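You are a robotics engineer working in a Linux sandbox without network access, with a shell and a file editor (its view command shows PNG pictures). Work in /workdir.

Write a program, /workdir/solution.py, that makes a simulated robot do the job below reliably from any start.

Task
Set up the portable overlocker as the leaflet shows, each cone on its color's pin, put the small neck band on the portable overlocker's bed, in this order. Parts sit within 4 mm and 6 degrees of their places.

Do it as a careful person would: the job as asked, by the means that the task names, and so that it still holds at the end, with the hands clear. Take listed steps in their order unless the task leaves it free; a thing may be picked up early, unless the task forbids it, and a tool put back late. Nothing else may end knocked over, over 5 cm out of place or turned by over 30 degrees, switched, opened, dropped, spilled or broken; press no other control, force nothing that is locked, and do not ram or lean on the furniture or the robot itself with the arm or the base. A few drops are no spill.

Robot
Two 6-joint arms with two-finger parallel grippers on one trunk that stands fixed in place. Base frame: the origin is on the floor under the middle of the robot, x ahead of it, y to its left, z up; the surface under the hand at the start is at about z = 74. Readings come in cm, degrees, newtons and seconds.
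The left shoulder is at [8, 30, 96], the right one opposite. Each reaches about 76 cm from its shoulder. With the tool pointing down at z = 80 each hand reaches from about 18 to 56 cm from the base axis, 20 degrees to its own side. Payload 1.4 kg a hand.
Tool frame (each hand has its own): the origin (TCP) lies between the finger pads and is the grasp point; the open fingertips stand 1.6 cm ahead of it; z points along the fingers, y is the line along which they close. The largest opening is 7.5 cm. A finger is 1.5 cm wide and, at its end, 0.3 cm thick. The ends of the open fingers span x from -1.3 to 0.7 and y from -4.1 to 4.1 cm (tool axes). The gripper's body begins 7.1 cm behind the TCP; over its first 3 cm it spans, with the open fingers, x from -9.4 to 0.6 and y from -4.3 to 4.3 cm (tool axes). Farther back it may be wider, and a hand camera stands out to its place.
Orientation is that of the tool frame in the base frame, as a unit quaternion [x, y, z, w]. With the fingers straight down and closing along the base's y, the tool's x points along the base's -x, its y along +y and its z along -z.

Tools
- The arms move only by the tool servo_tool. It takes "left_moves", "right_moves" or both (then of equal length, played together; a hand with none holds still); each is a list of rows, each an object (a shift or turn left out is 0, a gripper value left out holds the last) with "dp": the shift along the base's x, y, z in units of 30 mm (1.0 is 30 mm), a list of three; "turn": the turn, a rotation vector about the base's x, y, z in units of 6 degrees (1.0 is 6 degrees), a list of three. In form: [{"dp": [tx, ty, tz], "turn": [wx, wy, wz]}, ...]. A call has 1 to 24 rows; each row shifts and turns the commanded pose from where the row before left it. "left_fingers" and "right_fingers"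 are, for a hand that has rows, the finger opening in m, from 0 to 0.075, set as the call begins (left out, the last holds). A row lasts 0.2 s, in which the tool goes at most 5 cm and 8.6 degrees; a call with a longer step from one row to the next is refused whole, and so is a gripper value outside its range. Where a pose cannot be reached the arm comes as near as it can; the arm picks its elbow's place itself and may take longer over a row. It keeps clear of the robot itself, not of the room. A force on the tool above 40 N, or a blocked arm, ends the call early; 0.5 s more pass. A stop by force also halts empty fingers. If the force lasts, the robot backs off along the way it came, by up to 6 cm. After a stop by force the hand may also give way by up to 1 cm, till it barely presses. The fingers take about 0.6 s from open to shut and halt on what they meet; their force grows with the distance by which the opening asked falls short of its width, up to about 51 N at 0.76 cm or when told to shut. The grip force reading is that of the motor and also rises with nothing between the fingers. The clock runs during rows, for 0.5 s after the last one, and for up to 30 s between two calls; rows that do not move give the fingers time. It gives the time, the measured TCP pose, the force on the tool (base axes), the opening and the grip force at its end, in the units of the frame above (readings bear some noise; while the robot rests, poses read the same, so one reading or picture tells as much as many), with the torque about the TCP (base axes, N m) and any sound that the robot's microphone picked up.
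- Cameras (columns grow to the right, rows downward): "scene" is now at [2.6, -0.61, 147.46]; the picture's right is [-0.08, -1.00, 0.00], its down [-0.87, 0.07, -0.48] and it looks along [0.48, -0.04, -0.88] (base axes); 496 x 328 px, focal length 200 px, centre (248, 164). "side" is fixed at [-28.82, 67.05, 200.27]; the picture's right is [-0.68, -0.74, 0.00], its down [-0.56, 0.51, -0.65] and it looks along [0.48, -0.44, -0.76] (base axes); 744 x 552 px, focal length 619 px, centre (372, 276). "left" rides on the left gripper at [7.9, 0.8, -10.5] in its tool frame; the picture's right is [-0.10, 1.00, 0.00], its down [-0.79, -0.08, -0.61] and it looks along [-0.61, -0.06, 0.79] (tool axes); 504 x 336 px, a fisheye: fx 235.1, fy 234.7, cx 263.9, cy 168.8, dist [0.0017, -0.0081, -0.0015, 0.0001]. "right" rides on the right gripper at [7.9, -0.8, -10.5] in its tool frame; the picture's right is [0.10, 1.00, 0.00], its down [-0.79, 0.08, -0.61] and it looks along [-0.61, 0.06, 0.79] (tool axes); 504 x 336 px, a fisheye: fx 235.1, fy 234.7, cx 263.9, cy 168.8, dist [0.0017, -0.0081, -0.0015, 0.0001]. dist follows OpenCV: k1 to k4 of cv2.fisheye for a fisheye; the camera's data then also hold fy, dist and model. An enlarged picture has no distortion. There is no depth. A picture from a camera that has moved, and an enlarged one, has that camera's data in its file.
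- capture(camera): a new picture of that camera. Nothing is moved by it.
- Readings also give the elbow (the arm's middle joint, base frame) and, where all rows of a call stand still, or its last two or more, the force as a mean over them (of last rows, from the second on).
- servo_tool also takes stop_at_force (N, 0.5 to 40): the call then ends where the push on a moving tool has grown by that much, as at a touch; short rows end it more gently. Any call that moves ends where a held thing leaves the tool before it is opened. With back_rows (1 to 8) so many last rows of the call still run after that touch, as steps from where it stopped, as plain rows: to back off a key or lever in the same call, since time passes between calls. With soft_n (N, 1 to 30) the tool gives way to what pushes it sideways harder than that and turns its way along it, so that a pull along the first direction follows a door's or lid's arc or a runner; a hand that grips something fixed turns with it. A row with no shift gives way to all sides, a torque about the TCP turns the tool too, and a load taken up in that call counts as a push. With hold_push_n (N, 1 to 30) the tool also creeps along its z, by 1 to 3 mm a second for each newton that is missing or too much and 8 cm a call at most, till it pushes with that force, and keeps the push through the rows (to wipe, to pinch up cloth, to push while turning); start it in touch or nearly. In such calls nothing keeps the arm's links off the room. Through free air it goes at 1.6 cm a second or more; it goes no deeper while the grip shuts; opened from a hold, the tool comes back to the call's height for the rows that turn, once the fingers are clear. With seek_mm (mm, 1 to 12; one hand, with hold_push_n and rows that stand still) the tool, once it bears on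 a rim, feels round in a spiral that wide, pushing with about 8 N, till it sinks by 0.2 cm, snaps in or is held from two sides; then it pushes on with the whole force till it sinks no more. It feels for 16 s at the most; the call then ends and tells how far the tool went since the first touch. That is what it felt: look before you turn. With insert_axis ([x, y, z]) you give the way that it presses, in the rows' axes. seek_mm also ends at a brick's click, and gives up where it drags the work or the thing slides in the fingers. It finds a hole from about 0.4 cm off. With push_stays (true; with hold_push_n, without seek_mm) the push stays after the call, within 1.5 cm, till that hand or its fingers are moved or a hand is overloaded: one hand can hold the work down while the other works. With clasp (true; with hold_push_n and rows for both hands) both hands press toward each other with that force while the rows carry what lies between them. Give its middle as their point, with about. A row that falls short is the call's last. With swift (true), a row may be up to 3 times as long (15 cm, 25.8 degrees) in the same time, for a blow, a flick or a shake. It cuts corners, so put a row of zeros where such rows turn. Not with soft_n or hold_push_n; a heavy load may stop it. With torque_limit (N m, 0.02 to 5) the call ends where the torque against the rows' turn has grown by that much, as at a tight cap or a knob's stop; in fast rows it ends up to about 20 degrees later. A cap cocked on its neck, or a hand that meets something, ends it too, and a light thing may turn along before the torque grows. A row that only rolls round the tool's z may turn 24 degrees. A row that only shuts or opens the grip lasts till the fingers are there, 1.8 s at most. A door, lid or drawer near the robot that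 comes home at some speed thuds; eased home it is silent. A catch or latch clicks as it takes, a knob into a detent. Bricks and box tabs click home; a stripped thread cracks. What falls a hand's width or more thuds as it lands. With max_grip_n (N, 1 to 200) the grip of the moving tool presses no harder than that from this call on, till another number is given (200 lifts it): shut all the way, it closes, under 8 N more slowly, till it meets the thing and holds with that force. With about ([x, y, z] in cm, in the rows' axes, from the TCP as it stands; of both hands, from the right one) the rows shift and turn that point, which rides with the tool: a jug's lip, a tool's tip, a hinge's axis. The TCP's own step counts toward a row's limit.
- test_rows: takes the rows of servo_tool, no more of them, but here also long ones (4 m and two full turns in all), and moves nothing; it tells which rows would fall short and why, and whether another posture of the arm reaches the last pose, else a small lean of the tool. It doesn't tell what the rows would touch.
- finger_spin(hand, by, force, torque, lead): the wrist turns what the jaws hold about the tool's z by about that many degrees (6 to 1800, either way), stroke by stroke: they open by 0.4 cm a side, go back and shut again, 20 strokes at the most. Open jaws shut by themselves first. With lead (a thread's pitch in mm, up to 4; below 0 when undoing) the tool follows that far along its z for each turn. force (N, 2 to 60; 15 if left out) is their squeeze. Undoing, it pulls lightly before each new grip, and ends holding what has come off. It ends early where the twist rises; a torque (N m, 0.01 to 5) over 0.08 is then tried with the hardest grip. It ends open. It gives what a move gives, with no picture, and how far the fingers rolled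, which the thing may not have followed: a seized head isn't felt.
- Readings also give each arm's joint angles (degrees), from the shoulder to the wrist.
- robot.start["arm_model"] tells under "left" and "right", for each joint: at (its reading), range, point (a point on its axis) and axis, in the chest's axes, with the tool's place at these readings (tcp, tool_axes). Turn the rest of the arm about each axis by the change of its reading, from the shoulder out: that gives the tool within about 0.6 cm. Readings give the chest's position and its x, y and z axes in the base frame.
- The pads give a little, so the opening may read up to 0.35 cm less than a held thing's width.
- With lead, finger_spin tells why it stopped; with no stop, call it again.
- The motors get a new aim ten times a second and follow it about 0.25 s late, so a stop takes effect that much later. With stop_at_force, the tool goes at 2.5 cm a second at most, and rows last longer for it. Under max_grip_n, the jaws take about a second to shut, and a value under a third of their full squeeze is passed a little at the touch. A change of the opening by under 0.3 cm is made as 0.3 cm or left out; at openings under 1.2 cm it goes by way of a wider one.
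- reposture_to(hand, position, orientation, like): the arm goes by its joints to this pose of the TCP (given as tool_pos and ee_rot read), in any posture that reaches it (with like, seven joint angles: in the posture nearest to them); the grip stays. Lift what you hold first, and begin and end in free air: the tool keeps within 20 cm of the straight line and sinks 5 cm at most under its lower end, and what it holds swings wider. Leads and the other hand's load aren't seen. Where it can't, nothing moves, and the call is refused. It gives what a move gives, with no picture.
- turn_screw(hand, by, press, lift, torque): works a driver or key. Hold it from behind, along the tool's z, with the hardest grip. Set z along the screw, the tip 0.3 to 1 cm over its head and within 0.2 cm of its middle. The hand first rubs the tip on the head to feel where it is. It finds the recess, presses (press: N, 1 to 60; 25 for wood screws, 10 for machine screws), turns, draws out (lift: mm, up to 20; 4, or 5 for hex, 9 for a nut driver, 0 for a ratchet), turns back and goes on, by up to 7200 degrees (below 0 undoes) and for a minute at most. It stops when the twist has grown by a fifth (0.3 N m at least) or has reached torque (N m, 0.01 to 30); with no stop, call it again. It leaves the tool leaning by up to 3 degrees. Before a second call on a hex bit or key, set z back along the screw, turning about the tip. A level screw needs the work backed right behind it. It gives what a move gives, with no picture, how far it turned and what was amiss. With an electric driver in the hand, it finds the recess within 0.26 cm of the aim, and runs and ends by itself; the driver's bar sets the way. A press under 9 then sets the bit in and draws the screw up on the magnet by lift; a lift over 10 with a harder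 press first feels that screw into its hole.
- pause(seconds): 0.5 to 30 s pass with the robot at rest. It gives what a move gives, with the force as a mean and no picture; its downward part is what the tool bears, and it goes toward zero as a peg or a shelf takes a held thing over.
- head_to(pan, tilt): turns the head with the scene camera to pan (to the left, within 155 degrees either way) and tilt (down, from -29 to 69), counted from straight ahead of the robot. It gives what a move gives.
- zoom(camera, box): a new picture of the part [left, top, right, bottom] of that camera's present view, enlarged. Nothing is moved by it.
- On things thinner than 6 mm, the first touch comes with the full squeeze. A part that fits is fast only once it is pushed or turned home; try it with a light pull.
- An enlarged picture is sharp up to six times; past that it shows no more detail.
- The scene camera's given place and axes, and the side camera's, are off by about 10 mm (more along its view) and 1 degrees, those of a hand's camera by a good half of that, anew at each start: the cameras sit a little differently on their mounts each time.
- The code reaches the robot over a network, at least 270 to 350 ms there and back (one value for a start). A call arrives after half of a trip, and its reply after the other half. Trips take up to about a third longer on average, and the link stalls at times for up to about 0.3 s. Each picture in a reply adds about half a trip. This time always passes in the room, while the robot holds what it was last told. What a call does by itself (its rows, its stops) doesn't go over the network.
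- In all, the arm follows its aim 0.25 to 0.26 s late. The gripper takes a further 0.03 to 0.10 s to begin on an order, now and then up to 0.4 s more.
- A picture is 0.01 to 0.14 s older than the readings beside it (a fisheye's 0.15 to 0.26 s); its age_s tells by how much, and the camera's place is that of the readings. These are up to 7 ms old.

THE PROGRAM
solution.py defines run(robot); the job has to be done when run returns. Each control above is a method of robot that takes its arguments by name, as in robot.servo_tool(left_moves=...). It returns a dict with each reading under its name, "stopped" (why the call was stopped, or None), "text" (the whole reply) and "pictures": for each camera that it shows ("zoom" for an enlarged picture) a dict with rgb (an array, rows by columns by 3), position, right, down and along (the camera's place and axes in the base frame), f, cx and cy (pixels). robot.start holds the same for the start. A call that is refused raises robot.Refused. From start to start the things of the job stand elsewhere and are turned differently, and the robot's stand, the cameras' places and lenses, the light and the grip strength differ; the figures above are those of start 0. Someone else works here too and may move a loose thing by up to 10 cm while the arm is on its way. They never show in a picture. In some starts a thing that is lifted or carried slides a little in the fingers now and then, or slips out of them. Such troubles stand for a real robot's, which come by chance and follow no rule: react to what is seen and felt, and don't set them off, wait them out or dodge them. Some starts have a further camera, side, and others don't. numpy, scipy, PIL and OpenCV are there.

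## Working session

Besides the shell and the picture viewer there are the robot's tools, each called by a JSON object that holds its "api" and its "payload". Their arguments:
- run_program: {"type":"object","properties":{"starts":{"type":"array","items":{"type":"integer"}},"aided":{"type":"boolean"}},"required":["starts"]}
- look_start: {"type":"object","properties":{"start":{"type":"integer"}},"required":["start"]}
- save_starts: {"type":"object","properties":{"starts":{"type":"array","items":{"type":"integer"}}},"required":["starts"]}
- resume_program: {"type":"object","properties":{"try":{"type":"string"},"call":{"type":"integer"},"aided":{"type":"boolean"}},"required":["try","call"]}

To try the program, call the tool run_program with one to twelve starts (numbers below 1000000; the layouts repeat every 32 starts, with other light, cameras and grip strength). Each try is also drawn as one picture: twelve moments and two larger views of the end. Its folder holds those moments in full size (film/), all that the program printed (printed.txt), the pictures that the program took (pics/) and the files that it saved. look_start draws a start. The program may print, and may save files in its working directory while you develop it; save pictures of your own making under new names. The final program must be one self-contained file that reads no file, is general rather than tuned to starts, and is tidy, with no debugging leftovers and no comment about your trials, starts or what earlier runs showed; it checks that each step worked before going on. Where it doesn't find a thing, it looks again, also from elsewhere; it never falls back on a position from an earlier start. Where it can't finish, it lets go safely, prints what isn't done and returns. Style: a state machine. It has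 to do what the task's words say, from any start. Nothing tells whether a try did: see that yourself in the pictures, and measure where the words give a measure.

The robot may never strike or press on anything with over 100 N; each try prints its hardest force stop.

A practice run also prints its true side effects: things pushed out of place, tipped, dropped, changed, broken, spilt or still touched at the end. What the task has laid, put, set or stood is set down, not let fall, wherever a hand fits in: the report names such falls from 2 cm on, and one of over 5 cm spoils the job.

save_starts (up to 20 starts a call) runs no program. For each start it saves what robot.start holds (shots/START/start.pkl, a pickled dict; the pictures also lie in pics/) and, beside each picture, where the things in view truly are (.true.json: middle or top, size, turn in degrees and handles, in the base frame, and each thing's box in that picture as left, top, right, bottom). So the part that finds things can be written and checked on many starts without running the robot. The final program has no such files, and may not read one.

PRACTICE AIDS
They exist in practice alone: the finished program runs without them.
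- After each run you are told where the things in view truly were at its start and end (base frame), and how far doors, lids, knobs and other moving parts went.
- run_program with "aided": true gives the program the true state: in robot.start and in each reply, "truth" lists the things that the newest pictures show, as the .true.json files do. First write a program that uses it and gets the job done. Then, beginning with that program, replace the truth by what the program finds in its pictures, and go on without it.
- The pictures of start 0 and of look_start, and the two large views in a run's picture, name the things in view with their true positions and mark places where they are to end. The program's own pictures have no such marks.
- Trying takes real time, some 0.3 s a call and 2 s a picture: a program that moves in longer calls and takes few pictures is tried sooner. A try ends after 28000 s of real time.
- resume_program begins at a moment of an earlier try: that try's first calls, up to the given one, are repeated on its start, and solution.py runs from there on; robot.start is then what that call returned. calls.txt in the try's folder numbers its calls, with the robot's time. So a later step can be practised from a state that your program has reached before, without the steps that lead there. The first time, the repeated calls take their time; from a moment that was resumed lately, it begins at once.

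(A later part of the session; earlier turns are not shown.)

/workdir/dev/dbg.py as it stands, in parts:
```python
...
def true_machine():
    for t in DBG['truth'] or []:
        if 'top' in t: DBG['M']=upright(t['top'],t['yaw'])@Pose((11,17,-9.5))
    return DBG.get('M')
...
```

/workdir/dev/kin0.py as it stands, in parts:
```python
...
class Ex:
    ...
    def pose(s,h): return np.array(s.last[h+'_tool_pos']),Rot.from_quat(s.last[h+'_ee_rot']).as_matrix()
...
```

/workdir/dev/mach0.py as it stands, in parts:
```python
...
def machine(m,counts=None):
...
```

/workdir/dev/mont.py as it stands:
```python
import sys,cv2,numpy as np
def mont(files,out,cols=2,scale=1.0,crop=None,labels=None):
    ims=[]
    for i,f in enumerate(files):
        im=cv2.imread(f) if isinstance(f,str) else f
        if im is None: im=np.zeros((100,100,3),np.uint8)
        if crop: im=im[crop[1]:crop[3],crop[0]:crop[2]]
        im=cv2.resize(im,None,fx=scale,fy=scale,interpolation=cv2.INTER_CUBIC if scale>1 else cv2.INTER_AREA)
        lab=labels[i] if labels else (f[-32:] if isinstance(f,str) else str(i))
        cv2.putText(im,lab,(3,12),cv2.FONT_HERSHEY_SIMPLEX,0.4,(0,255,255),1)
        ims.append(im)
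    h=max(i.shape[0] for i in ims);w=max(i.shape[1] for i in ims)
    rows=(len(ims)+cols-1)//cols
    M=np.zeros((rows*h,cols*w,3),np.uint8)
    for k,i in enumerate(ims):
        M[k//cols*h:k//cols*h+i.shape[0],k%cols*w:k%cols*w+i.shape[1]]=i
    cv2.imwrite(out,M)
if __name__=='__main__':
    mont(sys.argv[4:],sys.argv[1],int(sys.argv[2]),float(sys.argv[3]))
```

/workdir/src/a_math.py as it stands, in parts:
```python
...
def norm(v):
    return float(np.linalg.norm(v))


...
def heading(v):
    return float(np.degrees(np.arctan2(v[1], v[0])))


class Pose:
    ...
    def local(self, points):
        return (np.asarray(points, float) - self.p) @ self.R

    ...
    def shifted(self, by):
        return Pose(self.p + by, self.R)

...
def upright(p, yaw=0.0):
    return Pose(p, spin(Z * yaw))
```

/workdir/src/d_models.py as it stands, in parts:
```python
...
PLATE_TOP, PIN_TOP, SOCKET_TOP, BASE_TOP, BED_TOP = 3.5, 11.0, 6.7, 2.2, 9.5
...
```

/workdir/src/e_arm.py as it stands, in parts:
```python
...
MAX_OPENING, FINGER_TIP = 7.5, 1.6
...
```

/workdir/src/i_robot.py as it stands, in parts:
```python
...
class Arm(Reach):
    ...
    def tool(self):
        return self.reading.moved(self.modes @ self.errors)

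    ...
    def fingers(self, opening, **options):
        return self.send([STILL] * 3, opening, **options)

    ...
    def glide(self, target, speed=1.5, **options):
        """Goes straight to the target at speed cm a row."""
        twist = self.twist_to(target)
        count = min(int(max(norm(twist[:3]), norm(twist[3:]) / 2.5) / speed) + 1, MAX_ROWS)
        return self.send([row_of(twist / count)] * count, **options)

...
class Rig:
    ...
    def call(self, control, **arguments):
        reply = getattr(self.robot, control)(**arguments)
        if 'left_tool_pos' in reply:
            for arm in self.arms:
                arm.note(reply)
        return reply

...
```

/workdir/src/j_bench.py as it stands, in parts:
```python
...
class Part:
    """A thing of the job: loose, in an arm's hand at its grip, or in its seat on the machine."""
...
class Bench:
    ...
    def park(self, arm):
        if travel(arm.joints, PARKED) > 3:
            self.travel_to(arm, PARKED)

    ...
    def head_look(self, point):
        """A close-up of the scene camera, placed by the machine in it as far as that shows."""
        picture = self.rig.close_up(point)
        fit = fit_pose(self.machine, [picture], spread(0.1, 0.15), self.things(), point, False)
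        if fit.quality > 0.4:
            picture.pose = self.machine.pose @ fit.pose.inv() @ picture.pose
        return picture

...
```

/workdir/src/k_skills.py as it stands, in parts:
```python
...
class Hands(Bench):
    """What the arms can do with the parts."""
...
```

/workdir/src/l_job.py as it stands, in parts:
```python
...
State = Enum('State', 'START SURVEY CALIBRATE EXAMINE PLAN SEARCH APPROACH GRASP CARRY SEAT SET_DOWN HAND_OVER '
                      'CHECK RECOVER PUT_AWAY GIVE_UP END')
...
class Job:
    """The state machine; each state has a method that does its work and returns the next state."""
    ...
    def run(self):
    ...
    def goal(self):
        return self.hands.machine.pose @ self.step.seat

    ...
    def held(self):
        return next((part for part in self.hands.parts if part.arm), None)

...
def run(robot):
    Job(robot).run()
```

View /workdir/tmp/held.png

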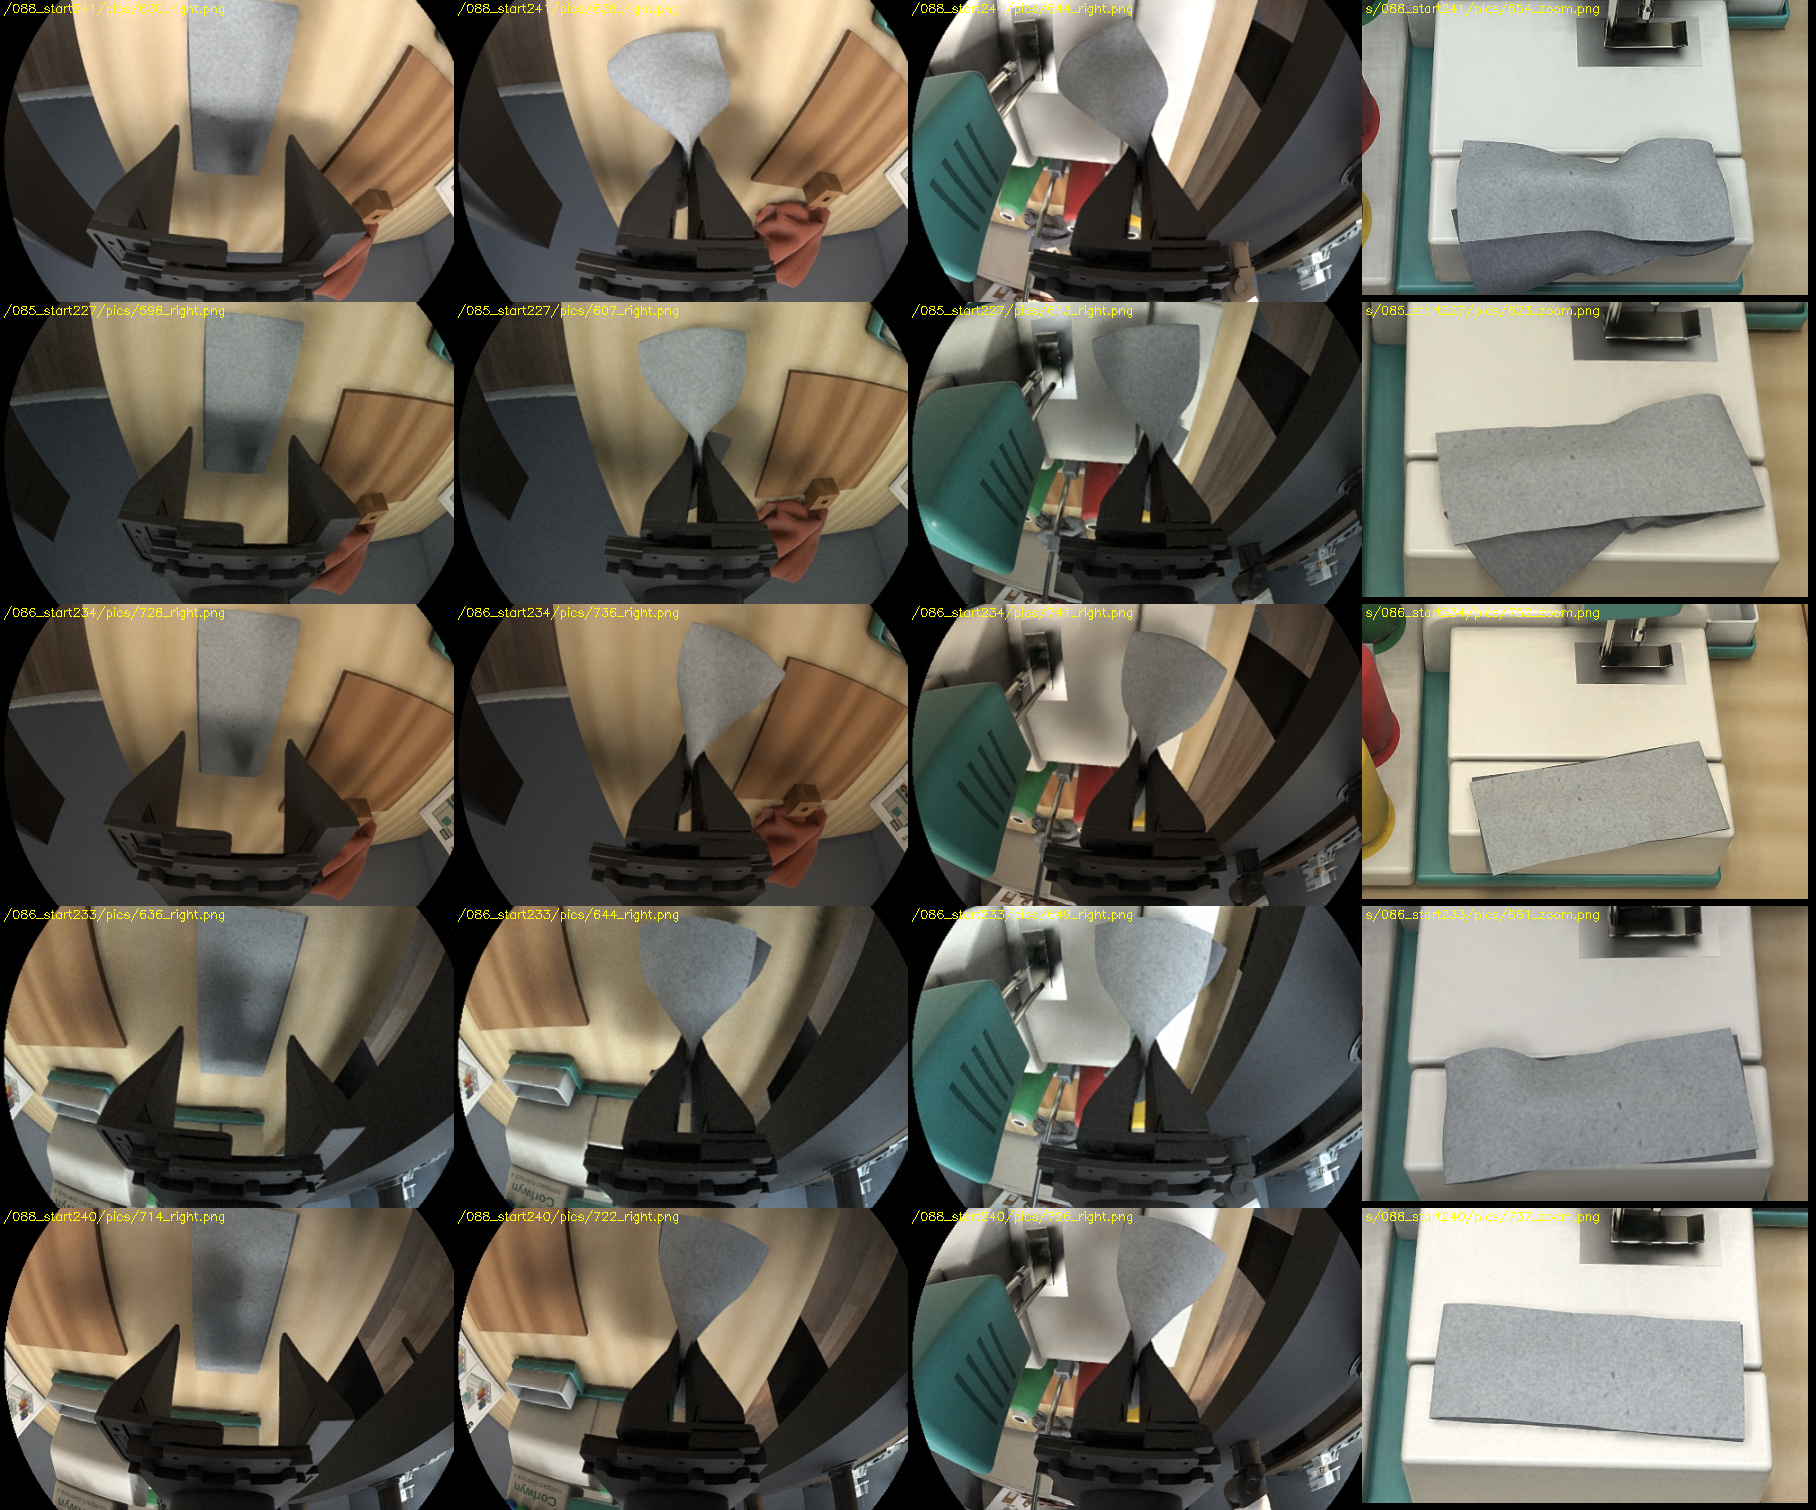

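```bash
cd /workdir && cat > dev/x_band.py <<'E'
_init3=Job.__init__
def init3(self,robot):
    _init3(self,robot)
    self.stages=[self.stages[0],self.stages[-1]]; self.steps=[self.steps[0],self.steps[-1]]
    DBG['cycle']=0; DBG['job']=self
Job.__init__=init3
def snapshot(job): pass
def overlay(*a,**k): pass
def dump(): pass
VARS=[(0.9,7.5),(0.0,7.5),(1.6,7.5),(0.9,4.0)]
_pd=Hands.put_down
def put_down(self,part,goal):
    _pd(self,part,goal)
    if part.kind.soft:
        if DBG['cycle']==0: DBG['seed']=int(DBG['clock']*10)
        up,op=DBG['var']=VARS[0 if DBG['cycle']==0 else 1+(DBG['cycle']+DBG['seed'])%3]
        arm=part.arm; z=arm.tool.p[2]
        if up: arm.glide(arm.tool.shifted(up*Z),0.5)
        DBG['rose']=arm.tool.p[2]-z; DBG['at']=self.machine.pose.local(arm.tool(FINGER_TIP*Z))
        self.rig.call('capture',camera=arm.name)
        arm.fingers(op)
        self.rig.call('capture',camera=arm.name)
        part.arm = part.grasp = part.grip = None; DBG['arm']=arm
Hands.put_down=put_down
_sa=Part.sits_at
def sits_at(self,goal): return False if self.kind.soft else _sa(self,goal)
Part.sits_at=sits_at
_check=Job.check
def check(self):
    part=self.part
    if not part.kind.soft: return _check(self)
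    self.hands.park(self.leg.arm); self.hands.head_look(self.goal.p)
    r=self.hands.rig.call('capture',camera='scene'); M=true_machine()
    t=[t for t in DBG['truth'] if 'band' in t['name']][0]
    c=M.local(t['centre']); C=M.local(np.array(t['corners'])); O=M.local(np.array(t['own_corners']))
    A=np.vstack([C,O]); 
    e=C[1]-C[0] if norm(C[1]-C[0])>norm(C[2]-C[1]) else C[2]-C[1]; yaw=heading(e)%180
    print(f"c{DBG['cycle']} var{DBG['var']} rose {DBG['rose']:.1f} tip {DBG['at']} dx {c[0]+11.2:.1f} dy {c[1]+17.4:.1f} yaw {yaw-90:.0f} minx {A[:,0].min():.1f} maxx {A[:,0].max():.1f} minz {A[:,2].min():.1f} top {t['top_z']-83.5:.1f} open {t['lies_open']}")
    DBG['cycle']+=1
    if DBG['cycle']>=4 or c[0]<-12.6 or A[:,2].min()<9: return State.END
    part.pose=self.hands.machine.pose@upright((c[0],c[1],BED_TOP),yaw); part.seen_close=False
    return State.PLAN
Job.check=check
E
grep -n "def sits_at" -B1 -A8 src/*.py; grep -n "def best_site" -A40 src/g_plan.py; python dev/build.py dbg x_band
```

```text
src/j_bench.py-49-
src/j_bench.py:50:    def sits_at(self, goal):
src/j_bench.py-51-        """Whether the part, as it was last seen, is at the goal with all its feet down."""
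src/j_bench.py-52-        kind = self.kind
src/j_bench.py-53-        miss, feet = goal.local(self.middle) - kind.middle, kind.skin[kind.skin[:, 2] < 1]
src/j_bench.py-54-        turn = max(self.pose.tilt, 0 if kind.round else abs(wrap(self.pose.yaw - goal.yaw, 180)))
src/j_bench.py-55-        rises = (goal.local(self.pose(feet)) - feet)[:, 2]
src/j_bench.py-56-        return norm(miss[:2]) < 0.45 + 0.03 * kind.middle[2] and turn < 6 and max(abs(rises.max()), np.ptp(rises)) < 0.67
src/j_bench.py-57-
src/j_bench.py-58-
75:def best_site(reach, kind, grasp, pose, rise, obstacles, leaving):
76-    """The best way to have the grasp on a part at this pose, such that it can rise by so much in the hand."""
77-    frames = pose.R @ kind.symmetries
78-    p, R = pose.p + frames @ grasp.pose.p, frames @ grasp.pose.R
79-    if joints_for(reach.side, p, R)[1].max() < -8:
80-        return None
81-    joints, room = reach.joints_to(p, R)
82-    raised, raised_room = reach.joints_to(p + rise * Z, R)
83-    room = np.minimum(room, raised_room)
84-    keep = np.flatnonzero(room > 1)
85-    if not len(keep):
86-        return None
87-    part, swept = kind.body.at(pose), [Body(kind.play, pose)] if leaving and grasp.shy else []
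88-    gap = reach.clearance(joints[keep], grasp.opening, obstacles, part=part)
89-    keep, gap = keep[gap > 0.1], gap[gap > 0.1]
90-    if not len(keep):
91-        return None
92-    p, R, joints, raised, room = p[keep], R[keep], joints[keep], raised[keep], room[keep]
93-    for share in (0.3, 0.65, 1.0):
94-        gap = np.minimum(gap, reach.clearance(joints + share * (raised - joints), grasp.width, obstacles) - 0.2 * share)
95-    strain = 0.6 * (joints[:, 4] / 80) ** 2 + 0.3 * (joints[:, 5] / 110) ** 2 + 0.8 * ramp(raised[:, 2], 52, 30) ** 2
96-    best = None
97-    for way in (-R[:, :, 2], unit(Z - R[:, :, 2]), np.tile(Z, (len(p), 1))):
98-        away_room = reach.joints_to(p + APPROACH * way, R)[1]
99-        least = gap
100-        for share in (0.15, 0.35, 0.65, 1.0):
101-            along = reach.joints_to(p + share * APPROACH * way, R)[0]
102-            least = np.minimum(least, reach.clearance(along, grasp.opening, obstacles + swept, part=part) - 0.3 * share)
103-        slack = np.minimum(room, away_room)
104-        cost = strain + 3 * ramp(least, 1.3, 0.1) ** 2 + 0.3 * ramp(least, FAR, 0) + 2 * ramp(slack, 14, 1) ** 2
105-        cost[(least < 0.1) | (slack < 1)] = np.inf
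106-        k = cost.argmin()
107-        if cost[k] < (best.cost if best else np.inf):
108-            best = Site(Pose(p[k], R[k]), APPROACH * way[k], cost[k])
109-    return best
110-
111-
112-class Hold:
113-    """An arm's grasp on a part at one site; without a site the part is in the hand already."""
114-
115-    def __init__(self, arm, grasp, site, cost):
3036 lines 156 kB
```

{"api": "run_program", "payload": {"starts": [241,227,234,233,229,243], "aided": true}}

```text
start 241: the program ran to its end; ended at 462 s after 250 calls; force stops 0; side effects: none; picture: runs/089_start241/film.png
truly, at the start (base frame, cm): cone holder middle [27.5, 32.8, 76.5], turned 90.0 degrees; thread cone middle [51.5, 24.0, 80.4], turned 90.0 degrees; cone holder middle [27.5, 24.2, 76.5], turned 90.0 degrees; thread cone middle [44.2, 32.7, 80.4], turned 92.0 degrees; cone holder middle [34.5, 32.8, 76.5], turned 90.0 degrees; thread cone middle [61.6, 25.5, 79.6], turned 144.0 degrees; cone holder middle [34.5, 24.2, 76.5], turned 90.0 degrees; thread cone middle [42.5, 24.0, 80.4], turned 90.0 degrees; thread tree middle [51.7, -40.2, 89.0], turned -9.0 degrees; bed extension middle [54.1, -25.5, 78.4], turned -99.0 degrees; trim catcher middle [52.8, -33.6, 76.8], turned -9.0 degrees; small neck band middle [31.5, -29.3, 74.2], its own corners [[28.0, -37.2, 74.1], [34.6, -37.3, 74.1], [34.9, -37.2, 74.2], [28.3, -37.2, 74.3]], 55% lying open; portable overlocker's bed top [31.7, -3.3, 83.5], turned 0.0 degrees; cone board middle [40.0, 28.5, 75.1], turned -90.0 degrees; fittings board middle [52.9, -32.6, 76.0], turned -99.0 degrees; grey cardigan middle [54.5, 50.9, 76.8], its own corners (two of the hem, then the upper outer ends) [[55.3, 58.3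, 74.3], [61.5, 43.0, 74.3], [54.4, 45.4, 74.5], [48.8, 51.1, 74.2]], the middle of its top edge [60.3, 53.6, 74.2], 16% lying open
truly, at the end (base frame, cm): cone holder middle [27.5, 32.8, 76.5], turned 90.0 degrees; thread cone middle [51.5, 24.0, 80.4], turned 90.0 degrees; cone holder middle [27.5, 24.2, 76.5], turned 90.0 degrees; thread cone middle [44.2, 32.7, 80.4], turned 92.0 degrees; cone holder middle [34.5, 32.8, 76.5], turned 90.0 degrees; thread cone middle [61.6, 25.5, 79.6], turned 144.0 degrees; cone holder middle [34.5, 24.2, 76.5], turned 90.0 degrees; thread cone middle [42.5, 24.0, 80.4], turned 90.0 degrees; thread tree middle [51.7, -40.2, 89.0], turned -9.0 degrees; bed extension middle [29.7, -3.4, 79.8], turned 0.0 degrees; trim catcher middle [52.8, -33.6, 76.8], turned -9.0 degrees; small neck band middle [31.3, -3.4, 84.4], its own corners [[35.4, 3.8, 83.6], [28.8, 4.5, 83.6], [28.0, 4.1, 83.6], [34.5, 4.2, 83.6]], 50% lying open; portable overlocker's bed top [31.7, -3.3, 83.5], turned 0.0 degrees
c0 var(0.9, 7.5) rose 0.4 tip [-11.21 -16.81  10.12] dx -0.2 dy 0.6 yaw -6 minx -15.2 maxx -7.0 minz 9.6 top 2.4 open 0.49
c1 var(0.0, 7.5) rose 0.0 tip [-11.15 -17.88   9.81] dx -0.2 dy 0.4 yaw -4 minx -14.9 maxx -7.3 minz 9.6 top 2.5 open 0.5
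c2 var(1.6, 7.5) rose 1.1 tip [-11.23 -17.99  10.76] dx -0.4 dy -2.0 yaw 0 minx -15.0 maxx -7.9 minz 9.3 top 1.7 open 0.52
c3 var(0.9, 4.0) rose 0.4 tip [-11.1  -17.91  10.1 ] dx -0.2 dy 0.3 yaw -4 minx -15.0 maxx -7.3 minz 9.6 top 2.5 open 0.5
not done: neck band
real 359s, cpu 41s, 250 calls, 415 MB

start 227: the program ran to its end; ended at 480 s after 251 calls; force stops 0; side effects: none; picture: runs/089_start227/film.png
truly, at the start (base frame, cm): cone holder middle [32.5, 27.8, 76.5], turned 90.0 degrees; thread cone middle [56.5, 19.0, 80.4], turned 90.0 degrees; cone holder middle [32.5, 19.2, 76.5], turned 90.0 degrees; thread cone middle [47.5, 28.0, 80.4], turned 90.0 degrees; cone holder middle [30.5, 36.6, 75.7], turned 58.0 degrees; thread cone middle [64.8, 18.4, 79.6], turned 161.0 degrees; cone holder middle [39.5, 19.2, 76.5], turned 90.0 degrees; thread cone middle [47.5, 19.0, 80.4], turned 90.0 degrees; thread tree middle [58.9, -46.6, 89.0], turned 9.0 degrees; bed extension middle [56.5, -31.9, 78.4], turned -81.0 degrees; trim catcher middle [57.8, -40.0, 76.8], turned 9.0 degrees; small neck band middle [36.5, -34.3, 74.2], its own corners [[33.0, -42.2, 74.1], [39.6, -42.3, 74.1], [39.9, -42.2, 74.2], [33.3, -42.2, 74.3]], 55% lying open; portable overlocker's bed top [36.7, -8.3, 83.5], turned 0.0 degrees; cone board middle [45.0, 23.5, 75.1], turned -90.0 degrees; fittings board middle [57.7, -39.0, 76.0], turned -81.0 degrees; grey cardigan middle [59.5, 45.9, 76.8], its own corners (two of the hem, then the upper outer ends) [[60.3, 53.3, 74.3], [66.5, 38.0, 74.3], [59.4, 40.4, 74.5], [53.8, 46.1, 74.2]], the middle of its top edge [65.3, 48.6, 74.2], 16% lying open
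truly, at the end (base frame, cm): cone holder middle [32.5, 27.8, 76.5], turned 90.0 degrees; thread cone middle [56.5, 19.0, 80.4], turned 90.0 degrees; cone holder middle [32.5, 19.2, 76.5], turned 90.0 degrees; thread cone middle [47.5, 28.0, 80.4], turned 90.0 degrees; cone holder middle [30.5, 36.6, 75.7], turned 58.0 degrees; thread cone middle [64.8, 18.4, 79.6], turned 161.0 degrees; cone holder middle [39.5, 19.2, 76.5], turned 90.0 degrees; thread cone middle [47.5, 19.0, 80.4], turned 90.0 degrees; thread tree middle [58.9, -46.6, 89.0], turned 9.0 degrees; bed extension middle [34.7, -8.3, 79.8], turned 0.0 degrees; trim catcher middle [57.8, -40.0, 76.8], turned 9.0 degrees; small neck band middle [36.5, -8.8, 84.2], its own corners [[39.7, -1.0, 83.6], [33.1, -1.3, 83.6], [34.1, -0.9, 83.6], [40.5, -1.5, 83.6]], 51% lying open; portable overlocker's bed top [36.7, -8.3, 83.5], turned 0.0 degrees
c0 var(0.9, 7.5) rose 0.4 tip [-11.1  -16.76  10.19] dx 0.7 dy 0.8 yaw 18 minx -16.0 maxx -4.9 minz 9.6 top 2.3 open 0.53
c1 var(0.9, 4.0) rose 0.5 tip [-11.08 -16.88  10.14] dx 0.2 dy -0.1 yaw 2 minx -15.0 maxx -7.3 minz 9.6 top 2.3 open 0.51
c2 var(0.0, 7.5) rose 0.0 tip [-11.14 -17.87   9.65] dx 0.7 dy 0.6 yaw 1 minx -14.1 maxx -6.7 minz 9.6 top 2.5 open 0.5
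c3 var(1.6, 7.5) rose 1.1 tip [-11.09 -17.84  10.77] dx -0.0 dy -0.1 yaw -5 minx -15.1 maxx -7.2 minz 9.6 top 2.1 open 0.51
not done: neck band
real 367s, cpu 38s, 251 calls, 413 MB

start 234: the program ran to its end; ended at 482 s after 255 calls; force stops 0; side effects: none; picture: runs/089_start234/film.png
truly, at the start (base frame, cm): cone holder middle [32.5, 27.8, 76.5], turned 90.0 degrees; thread cone middle [66.7, 22.1, 79.6], turned 160.0 degrees; cone holder middle [32.5, 19.2, 76.5], turned 90.0 degrees; thread cone middle [47.5, 28.0, 80.4], turned 90.0 degrees; cone holder middle [35.0, 36.8, 75.7], turned 87.0 degrees; thread cone middle [55.0, 18.3, 80.4], turned -24.0 degrees; cone holder middle [39.5, 19.2, 76.5], turned 90.0 degrees; thread cone middle [46.9, 20.1, 80.4], turned 179.0 degrees; thread tree middle [55.5, -46.8, 89.0], turned 1.0 degrees; bed extension middle [55.2, -31.8, 78.4], turned -89.0 degrees; trim catcher middle [55.4, -40.0, 76.8], turned 1.0 degrees; small neck band middle [36.5, -34.3, 74.2], its own corners [[33.0, -42.2, 74.1], [39.6, -42.3, 74.1], [39.9, -42.2, 74.2], [33.3, -42.2, 74.3]], 55% lying open; portable overlocker's bed top [36.7, -8.3, 83.5], turned 0.0 degrees; cone board middle [45.0, 23.5, 75.1], turned -90.0 degrees; grey cardigan middle [59.5, 45.9, 76.8], its own corners (two of the hem, then the upper outer ends) [[60.3, 53.3, 74.3], [66.5, 38.0, 74.3], [59.4, 40.4, 74.5], [53.8, 46.1, 74.2]], the middle of its top edge [65.3, 48.6, 74.2], 16% lying open; orange shorts middle [57.5, -59.5, 78.2], its own corners (two of the hem, then the upper outer ends) [[52.7, -56.7, 74.1], [56.1, -65.1, 74.1], [61.3, -61.9, 74.4], [61.2, -57.0, 74.1]], the middle of its top edge [64.9, -57.5, 74.2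], 19% lying open
truly, at the end (base frame, cm): cone holder middle [32.5, 27.8, 76.5], turned 90.0 degrees; thread cone middle [66.7, 22.1, 79.6], turned 160.0 degrees; cone holder middle [32.5, 19.2, 76.5], turned 90.0 degrees; thread cone middle [47.5, 28.0, 80.4], turned 90.0 degrees; cone holder middle [35.0, 36.8, 75.7], turned 87.0 degrees; thread cone middle [55.0, 18.3, 80.4], turned -24.0 degrees; cone holder middle [39.5, 19.2, 76.5], turned 90.0 degrees; thread cone middle [46.9, 20.1, 80.4], turned 179.0 degrees; thread tree middle [55.5, -46.8, 89.0], turned 1.0 degrees; bed extension middle [34.7, -8.3, 79.8], turned 0.0 degrees; trim catcher middle [55.4, -40.0, 76.8], turned 1.0 degrees; small neck band middle [36.5, -9.5, 84.1], its own corners [[39.8, -1.7, 83.6], [33.2, -2.1, 83.6], [30.8, -3.1, 83.3], [37.1, -1.3, 83.7]], 59% lying open; portable overlocker's bed top [36.7, -8.3, 83.5], turned 0.0 degrees
c0 var(0.9, 7.5) rose 0.5 tip [-11.03 -16.87  10.22] dx 0.5 dy 0.8 yaw 8 minx -15.1 maxx -6.0 minz 9.6 top 2.8 open 0.54
c1 var(0.0, 7.5) rose 0.0 tip [-10.78 -18.24   9.81] dx 1.0 dy 0.2 yaw 4 minx -14.4 maxx -4.6 minz 9.6 top 2.0 open 0.58
c2 var(1.6, 7.5) rose 0.9 tip [-11.05 -17.99  10.84] dx 0.5 dy -0.2 yaw 7 minx -15.4 maxx -5.9 minz 9.6 top 2.1 open 0.59
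c3 var(0.9, 4.0) rose 0.4 tip [-11.11 -18.06  10.29] dx -0.0 dy -0.8 yaw 16 minx -16.9 maxx -6.4 minz 9.3 top 1.9 open 0.59
not done: neck band
real 357s, cpu 36s, 255 calls, 401 MB

start 233: the program ran to its end; ended at 461 s after 241 calls; force stops 0; side effects: none; picture: runs/089_start233/film.png
truly, at the start (base frame, cm): cone holder middle [22.5, 37.8, 76.5], turned 90.0 degrees; thread cone middle [57.1, 36.5, 79.6], turned -113.0 degrees; cone holder middle [22.5, 29.2, 76.5], turned 90.0 degrees; thread cone middle [37.5, 38.0, 80.4], turned 90.0 degrees; cone holder middle [27.2, 46.3, 75.7], turned 73.0 degrees; thread cone middle [46.5, 38.0, 80.4], turned 90.0 degrees; cone holder middle [29.5, 29.2, 76.5], turned 90.0 degrees; thread cone middle [37.5, 29.0, 80.4], turned 90.0 degrees; thread tree middle [48.6, -37.2, 89.0], turned 2.0 degrees; bed extension middle [48.0, -22.3, 78.4], turned -88.0 degrees; trim catcher middle [48.3, -30.5, 76.8], turned 2.0 degrees; small neck band middle [26.5, -24.3, 74.2], its own corners [[23.0, -32.2, 74.1], [29.6, -32.3, 74.1], [29.9, -32.2, 74.2], [23.3, -32.2, 74.3]], 55% lying open; portable overlocker's bed top [26.7, 1.7, 83.5], turned 0.0 degrees; cone board middle [35.0, 33.5, 75.1], turned -90.0 degrees; fittings board middle [48.3, -29.5, 76.0], turned -88.0 degrees; orange shorts middle [47.5, -49.5, 78.2], its own corners (two of the hem, then the upper outer ends) [[42.7, -46.7, 74.1], [46.1, -55.1, 74.1], [51.3, -51.9, 74.4], [51.2, -47.0, 74.1]], the middle of its top edge [54.9, -47.5, 74.2], 19% lying open
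truly, at the end (base frame, cm): cone holder middle [22.5, 37.8, 76.5], turned 90.0 degrees; thread cone middle [57.1, 36.5, 79.6], turned -113.0 degrees; cone holder middle [22.5, 29.2, 76.5], turned 90.0 degrees; thread cone middle [37.5, 38.0, 80.4], turned 90.0 degrees; cone holder middle [27.2, 46.3, 75.7], turned 73.0 degrees; thread cone middle [46.5, 38.0, 80.4], turned 90.0 degrees; cone holder middle [29.5, 29.2, 76.5], turned 90.0 degrees; thread cone middle [37.5, 29.0, 80.4], turned 90.0 degrees; thread tree middle [48.6, -37.2, 89.0], turned 2.0 degrees; bed extension middle [24.7, 1.7, 79.8], turned 0.0 degrees; trim catcher middle [48.3, -30.5, 76.8], turned 2.0 degrees; small neck band middle [26.3, 1.0, 84.2], its own corners [[22.5, -6.7, 83.6], [29.2, -6.9, 83.6], [29.7, -6.4, 83.7], [23.1, -6.6, 83.8]], 52% lying open; portable overlocker's bed top [26.7, 1.7, 83.5], turned 0.0 degrees
c0 var(0.9, 7.5) rose 0.4 tip [-11.16 -16.81  10.11] dx -0.1 dy -0.5 yaw -6 minx -15.4 maxx -7.0 minz 9.6 top 2.9 open 0.51
c1 var(0.0, 7.5) rose 0.0 tip [-11.14 -16.87   9.75] dx -1.0 dy -0.2 yaw -1 minx -15.6 maxx -8.9 minz 9.6 top 2.5 open 0.49
c2 var(1.6, 7.5) rose 1.2 tip [-11.21 -16.75  10.95] dx 0.1 dy -0.4 yaw -3 minx -14.9 maxx -7.5 minz 9.6 top 1.9 open 0.53
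c3 var(0.9, 4.0) rose 0.6 tip [-11.23 -16.83  10.35] dx -0.2 dy -0.3 yaw -3 minx -15.2 maxx -7.6 minz 9.6 top 2.1 open 0.52
not done: neck band
real 361s, cpu 40s, 241 calls, 424 MB

start 229: the program ran to its end; ended at 457 s after 205 calls; force stops 0; side effects: none; picture: runs/089_start229/film.png
truly, at the start (base frame, cm): cone holder middle [22.2, 17.1, 76.5], turned 91.0 degrees; thread cone middle [46.4, 8.7, 80.4], turned 91.0 degrees; cone holder middle [22.4, 8.5, 76.5], turned 91.0 degrees; thread cone middle [34.5, 16.9, 80.4], turned 16.0 degrees; cone holder middle [35.7, 26.6, 75.7], turned -146.0 degrees; thread cone middle [50.0, 16.8, 80.4], turned 143.0 degrees; cone holder middle [29.4, 8.7, 76.5], turned 91.0 degrees; thread cone middle [37.4, 8.6, 80.4], turned 91.0 degrees; thread tree middle [46.0, -55.6, 89.0], turned 0.0 degrees; bed extension middle [45.9, -40.7, 78.4], turned -90.0 degrees; trim catcher middle [54.1, -48.4, 76.8], turned -165.0 degrees; small neck band middle [26.5, -44.3, 74.2], its own corners [[23.0, -52.2, 74.1], [29.6, -52.3, 74.1], [29.9, -52.2, 74.2], [23.3, -52.2, 74.3]], 55% lying open; portable overlocker's bed top [26.7, -18.3, 83.5], turned 0.0 degrees; grey cardigan middle [49.5, 35.9, 76.8], its own corners (two of the hem, then the upper outer ends) [[50.3, 43.3, 74.3], [56.5, 28.0, 74.3], [49.4, 30.4, 74.5], [43.8, 36.1, 74.2]], the middle of its top edge [55.3, 38.6, 74.2], 16% lying open; cone board middle [34.8, 13.0, 75.1], turned -89.0 degrees; orange shorts middle [47.5, -69.5, 78.2], its own corners (two of the hem, then the upper outer ends) [[42.7, -66.7, 74.1], [46.1, -75.1, 74.1], [51.3, -71.9, 74.4], [51.2, -67.0, 74.1]], the middle of its top edge [54.9, -67.5, 74.2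], 19% lying open
truly, at the end (base frame, cm): cone holder middle [22.2, 17.1, 76.5], turned 91.0 degrees; thread cone middle [46.4, 8.7, 80.4], turned 91.0 degrees; cone holder middle [22.4, 8.5, 76.5], turned 91.0 degrees; thread cone middle [34.5, 16.9, 80.4], turned 16.0 degrees; cone holder middle [35.7, 26.6, 75.7], turned -146.0 degrees; thread cone middle [50.0, 16.8, 80.4], turned 143.0 degrees; cone holder middle [29.4, 8.7, 76.5], turned 91.0 degrees; thread cone middle [37.4, 8.6, 80.4], turned 91.0 degrees; thread tree middle [46.0, -55.6, 89.0], turned 0.0 degrees; bed extension middle [24.5, -18.4, 79.8], turned 0.0 degrees; trim catcher middle [54.1, -48.4, 76.8], turned -165.0 degrees; small neck band middle [27.1, -17.8, 84.0], its own corners [[27.6, -9.3, 83.6], [21.3, -11.5, 83.6], [23.7, -10.5, 83.7], [30.3, -10.0, 83.6]], 58% lying open; portable overlocker's bed top [26.7, -18.3, 83.5], turned 0.0 degrees
c0 var(0.9, 7.5) rose 0.7 tip [-11.06 -16.88  10.84] dx 0.4 dy -0.1 yaw 28 minx -17.8 maxx -5.8 minz 9.1 top 3.0 open 0.56
setback: the neck band is not where it was
setback: no way to bring the neck band to its place
setback: the hand did not get to the neck band
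setback: no free way for the right arm
setback: no way to bring the neck band to its place
setback: no place to put the neck band down
setback: no place to put the neck band down
setback: no place to put the neck band down
setback: no place to put the neck band down
not done: neck band
real 385s, cpu 90s, 205 calls, 412 MB

start 243: the program ran to its end; ended at 412 s after 215 calls; force stops 0; side effects: none; picture: runs/089_start243/film.png
truly, at the start (base frame, cm): cone holder middle [27.5, 32.8, 76.5], turned 90.0 degrees; thread cone middle [50.6, 29.4, 80.4], turned 51.0 degrees; cone holder middle [27.5, 24.2, 76.5], turned 90.0 degrees; thread cone middle [42.5, 33.0, 80.4], turned 90.0 degrees; cone holder middle [26.0, 40.5, 75.7], turned -25.0 degrees; thread cone middle [60.5, 26.9, 79.6], turned 59.0 degrees; cone holder middle [34.5, 24.2, 76.5], turned 90.0 degrees; thread cone middle [42.5, 24.0, 80.4], turned 90.0 degrees; thread tree middle [54.1, -40.5, 89.0], turned 5.0 degrees; bed extension middle [52.9, -25.6, 78.4], turned -85.0 degrees; trim catcher middle [53.5, -33.8, 76.8], turned 5.0 degrees; small neck band middle [31.5, -29.3, 74.2], its own corners [[28.0, -37.2, 74.1], [34.6, -37.3, 74.1], [34.9, -37.2, 74.2], [28.3, -37.2, 74.3]], 55% lying open; portable overlocker's bed top [31.7, -3.3, 83.5], turned 0.0 degrees; cone board middle [40.0, 28.5, 75.1], turned -90.0 degrees; fittings board middle [53.4, -32.8, 76.0], turned -85.0 degrees; grey cardigan middle [54.5, 50.9, 76.8], its own corners (two of the hem, then the upper outer ends) [[55.3, 58.3, 74.3], [61.5, 43.0, 74.3], [54.4, 45.4, 74.5], [48.8, 51.1, 74.2]], the middle of its top edge [60.3, 53.6, 74.2], 16% lying open
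truly, at the end (base frame, cm): cone holder middle [27.5, 32.8, 76.5], turned 90.0 degrees; thread cone middle [50.6, 29.4, 80.4], turned 51.0 degrees; cone holder middle [27.5, 24.2, 76.5], turned 90.0 degrees; thread cone middle [42.5, 33.0, 80.4], turned 90.0 degrees; cone holder middle [26.0, 40.5, 75.7], turned -25.0 degrees; thread cone middle [60.5, 26.9, 79.6], turned 59.0 degrees; cone holder middle [34.5, 24.2, 76.5], turned 90.0 degrees; thread cone middle [42.5, 24.0, 80.4], turned 90.0 degrees; thread tree middle [54.1, -40.5, 89.0], turned 5.0 degrees; bed extension middle [29.7, -3.3, 79.8], turned 0.0 degrees; trim catcher middle [53.5, -33.8, 76.8], turned 5.0 degrees; small neck band middle [31.2, -4.0, 84.3], its own corners [[27.6, -11.7, 83.6], [34.2, -11.5, 83.6], [34.6, -11.4, 83.7], [28.0, -11.6, 83.8]], 51% lying open; portable overlocker's bed top [31.7, -3.3, 83.5], turned 0.0 degrees
c0 var(0.9, 7.5) rose 0.6 tip [-11.14 -16.79  10.14] dx -0.7 dy -0.4 yaw -5 minx -15.9 maxx -7.9 minz 9.6 top 1.6 open 0.54
c1 var(0.0, 7.5) rose 0.0 tip [-11.24 -16.91   9.68] dx -0.9 dy -0.7 yaw -10 minx -17.4 maxx -7.1 minz 9.3 top 1.8 open 0.54
c2 var(1.6, 7.5) rose 1.3 tip [-11.19 -16.74  10.97] dx 0.1 dy -0.4 yaw -2 minx -14.9 maxx -6.7 minz 9.6 top 1.7 open 0.56
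c3 var(0.9, 4.0) rose 0.4 tip [-11.28 -18.1   10.07] dx -0.3 dy -0.3 yaw -2 minx -15.1 maxx -7.6 minz 9.6 top 2.3 open 0.51
not done: neck band
real 311s, cpu 33s, 215 calls, 405 MB
```

```bash
cd /workdir && tail -50 runs/089_start229/log.txt | cut -c1-260; cat > dev/held2.py <<'E'
import sys,glob,os,subprocess
fs=[]
n=int(sys.argv[1])
for d in sys.argv[2:]:
    ps=sorted(glob.glob(d+'/pics/*.png'),key=lambda p:int(os.path.basename(p).split('_')[0]))
    ks=[i for i,p in enumerate(ps) if p.endswith('scene.png') and ps[i-1].endswith('zoom.png') and ps[i-2].endswith(('right.png','left.png')) and i>30]
    ks=[k for k in ks if int(os.path.basename(ps[k]).split('_')[0])>100]
    k=ks[n]
    hs=[p for p in ps[:k] if p.endswith(('right.png','left.png'))]
    fs+= [hs[-3],hs[-2],hs[-1],ps[k-1]]
subprocess.run(['python','dev/mont.py','tmp/held.png','4','0.8']+fs)
E
python dev/held2.py 0 runs/089_start*
```

```text
[115|221|139] grip 0.47 of 0.6
[119|225|145] learn right q0.00 n3 
[119|225|145] == CARRY neck band
[121|240|166] bring aside [-0.05 -0.01  0.37] 5s
[124|242|170] == SEAT neck band
[131|264|195] lower F3 from [ 0.03 -0.04  2.04] h 0.53 [-0.02 -0.3 ] [-2. -2.  6.]
[139|276|204] == PLAN neck band 3.2 left w0.6 [ 26.81 -20.81  83.5 ] 1.3(t40 h-63) 1.4(t40 h-90) final  
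[139|276|204] == APPROACH neck band
[142|286|208] refit neck band q0.32 at [-11.09 -18.84  10.02] t0.0 y116.7 d1.47/0.7 err [-0.29 -1.34 -0.47] true tilt None yaw None
[142|286|208] == PLAN neck band 2.2 right w0.6 [ 26.52 -22.16  84.02] 0.6(t10 h117) 1.6(t10 h90) final  
[142|286|208] == APPROACH neck band
[149|303|216] refit neck band q0.17 at [-11.09 -18.84  10.02] t0.0 y116.7 d0.00/0.0 err [-0.29 -1.34 -0.47] true tilt None yaw None
[149|303|216] !! SETBACK the neck band is not where it was
[149|303|216] == RECOVER neck band
[157|310|225] survey M [37.66 -3.35 74.  ] -0.2 lost [] heaps 3
[157|310|226] !! SETBACK no way to bring the neck band to its place
[157|310|226] == RECOVER neck band
[164|310|233] survey M [37.66 -3.35 74.  ] -0.2 lost [] heaps 3
[164|310|233] == PLAN neck band 3.6 right w0.6 [ 28.82 -26.27  83.5 ] 1.6(t30 h1) 1.6(t30 h90) final  
[164|310|233] == APPROACH neck band
[169|334|239] refit neck band q0.51 at [ -8.31 -22.88   9.78] t0.0 y0.4 d0.54/0.2 err [ 2.49 -5.38 -0.71] true tilt None yaw None
[169|334|239] == GRASP neck band
[170|337|240] STOPPED stopped in row 3 (right hand): the force on the tool changed by as much as was asked; the commanded pose now l
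[170|337|240] !! SETBACK the hand did not get to the neck band
[170|337|240] == RECOVER neck band
[179|343|247] survey M [37.66 -3.35 74.  ] -0.2 lost [] heaps 3
[179|343|250] == PLAN neck band 7.2 right w0.6 [ 29.28 -26.21  83.78] 1.0(t40 h0) 1.3(t40 h-60) via [ 32.8  -69.69  74.  ] 120/0  
[179|343|250] == APPROACH neck band
[182|358|254] refit neck band q0.55 at [ -8.2  -22.88   9.71] t0.0 y0.2 d0.13/0.2 err [ 2.6  -5.38 -0.78] true tilt None yaw None
[182|358|254] == GRASP neck band
[186|363|256] refit neck band q0.50 at [ -8.21 -22.85   9.64] t0.0 y0.5 d0.08/0.2 err [ 2.59 -5.35 -0.85] true tilt None yaw None
[190|377|268] grip 0.4 of 0.6
[192|380|272] == CARRY neck band
[192|380|300] !! SETBACK no free way for the right arm
[192|380|300] == RECOVER neck band
[194|408|339] !! SETBACK no way to bring the neck band to its place
[194|408|339] == RECOVER neck band
[195|423|352] == PUT_AWAY neck band
[195|423|352] !! SETBACK no place to put the neck band down
[195|423|352] == RECOVER neck band
[196|425|354] == PUT_AWAY neck band
[196|425|354] !! SETBACK no place to put the neck band down
[196|425|354] == RECOVER neck band
[197|427|356] == PUT_AWAY neck band
[197|427|356] !! SETBACK no place to put the neck band down
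[197|427|356] == RECOVER neck band
[198|429|359] == PUT_AWAY neck band
[198|429|359] !! SETBACK no place to put the neck band down
[198|429|359] == RECOVER neck band
[199|431|360] == GIVE_UP neck band
```

View /workdir/tmp/held.png

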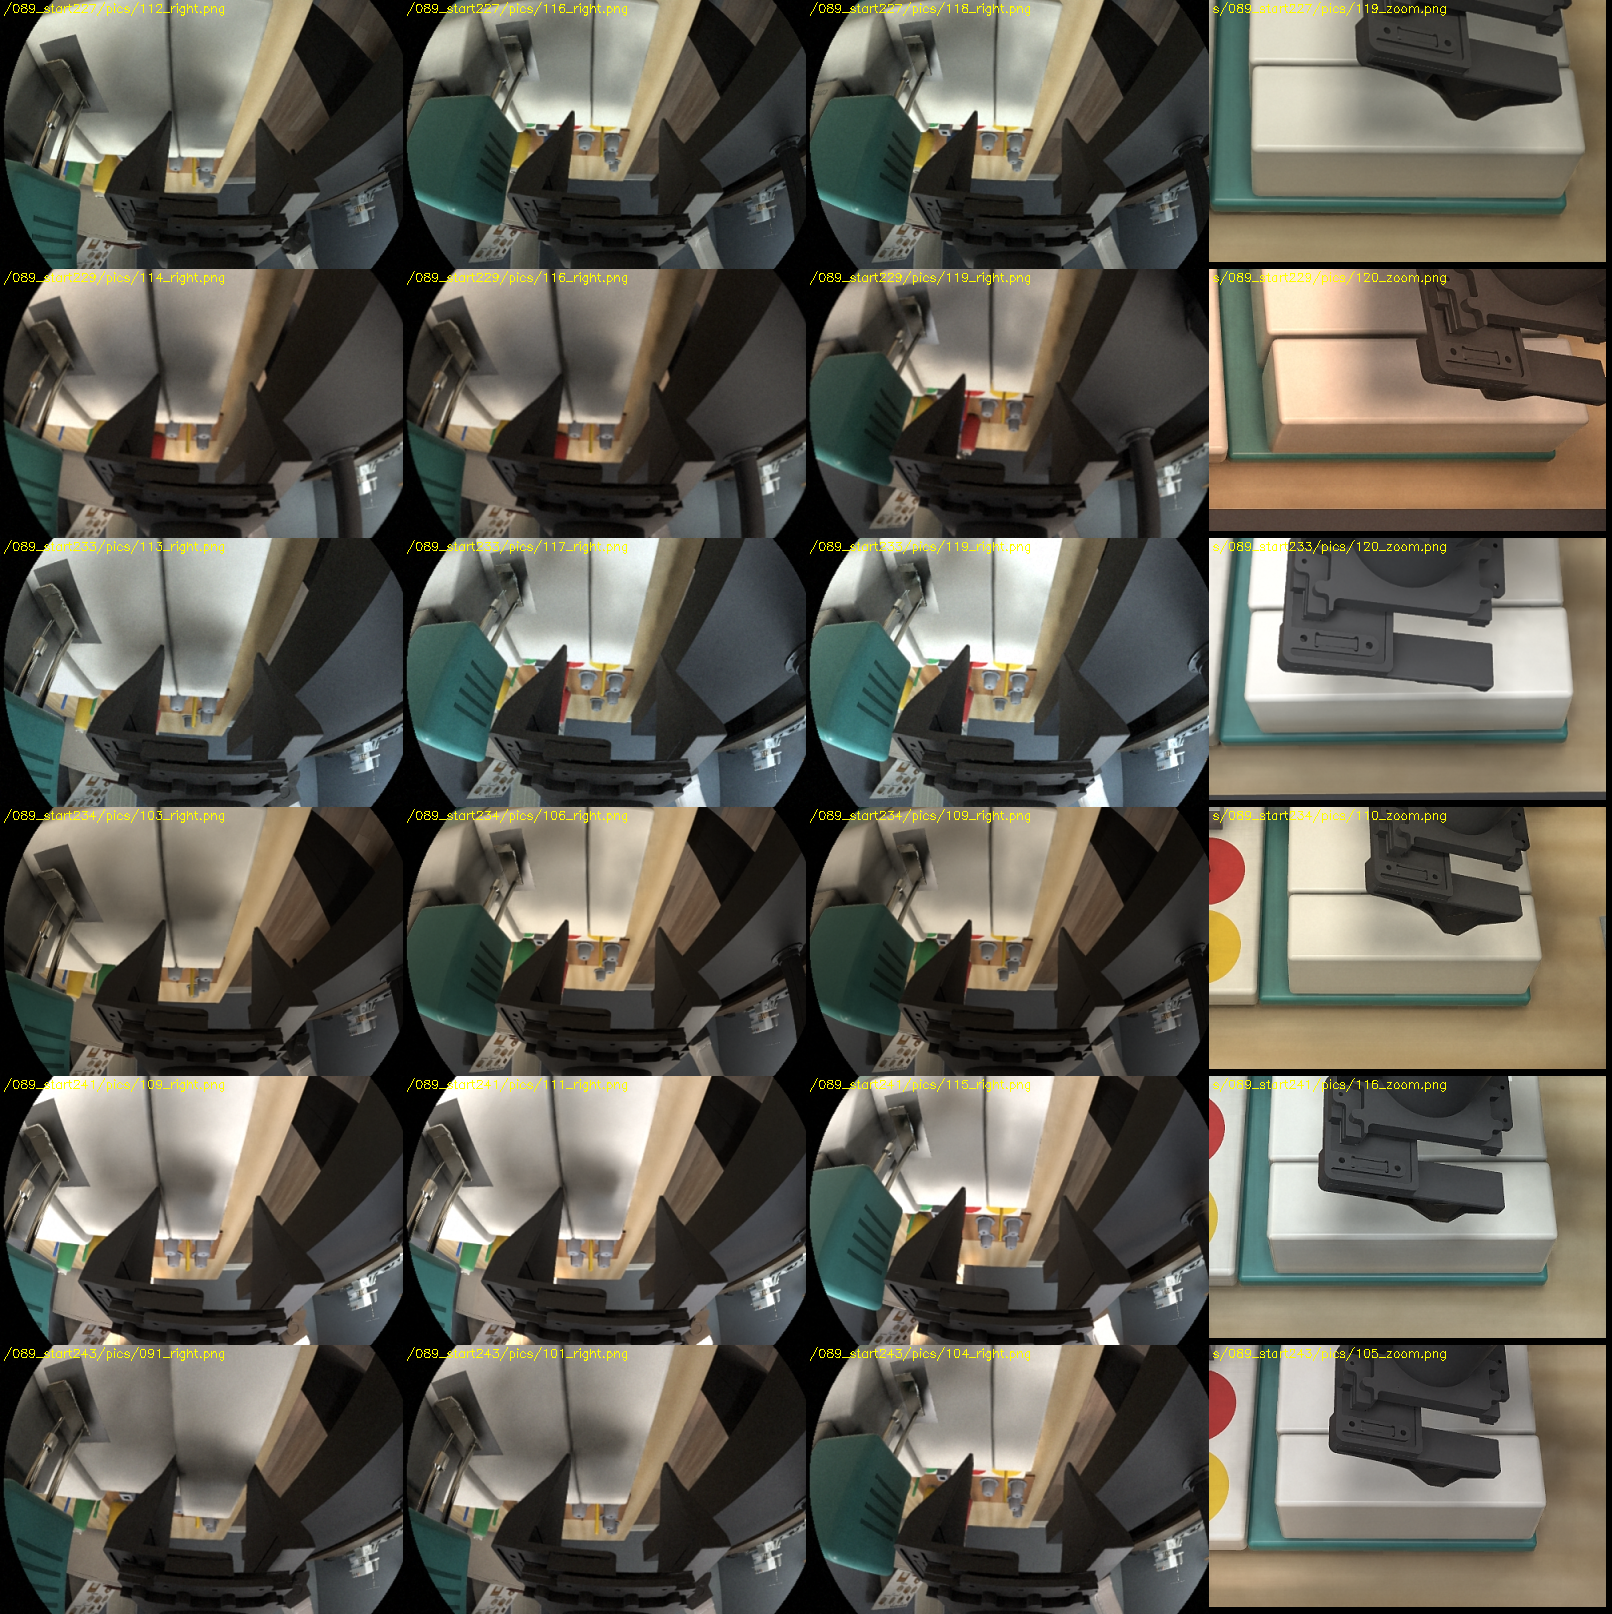

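```bash
cd /workdir && python dev/held2.py 1 runs/089_start227 runs/089_start229 runs/089_start234 runs/089_start241 && python - <<'E'
import cv2
im=cv2.imread('/workdir/tmp/held.png'); cv2.imwrite('/workdir/tmp/held.png',cv2.resize(im,None,fx=.85,fy=.85,interpolation=cv2.INTER_AREA))
E
```

```text
(no output)
```

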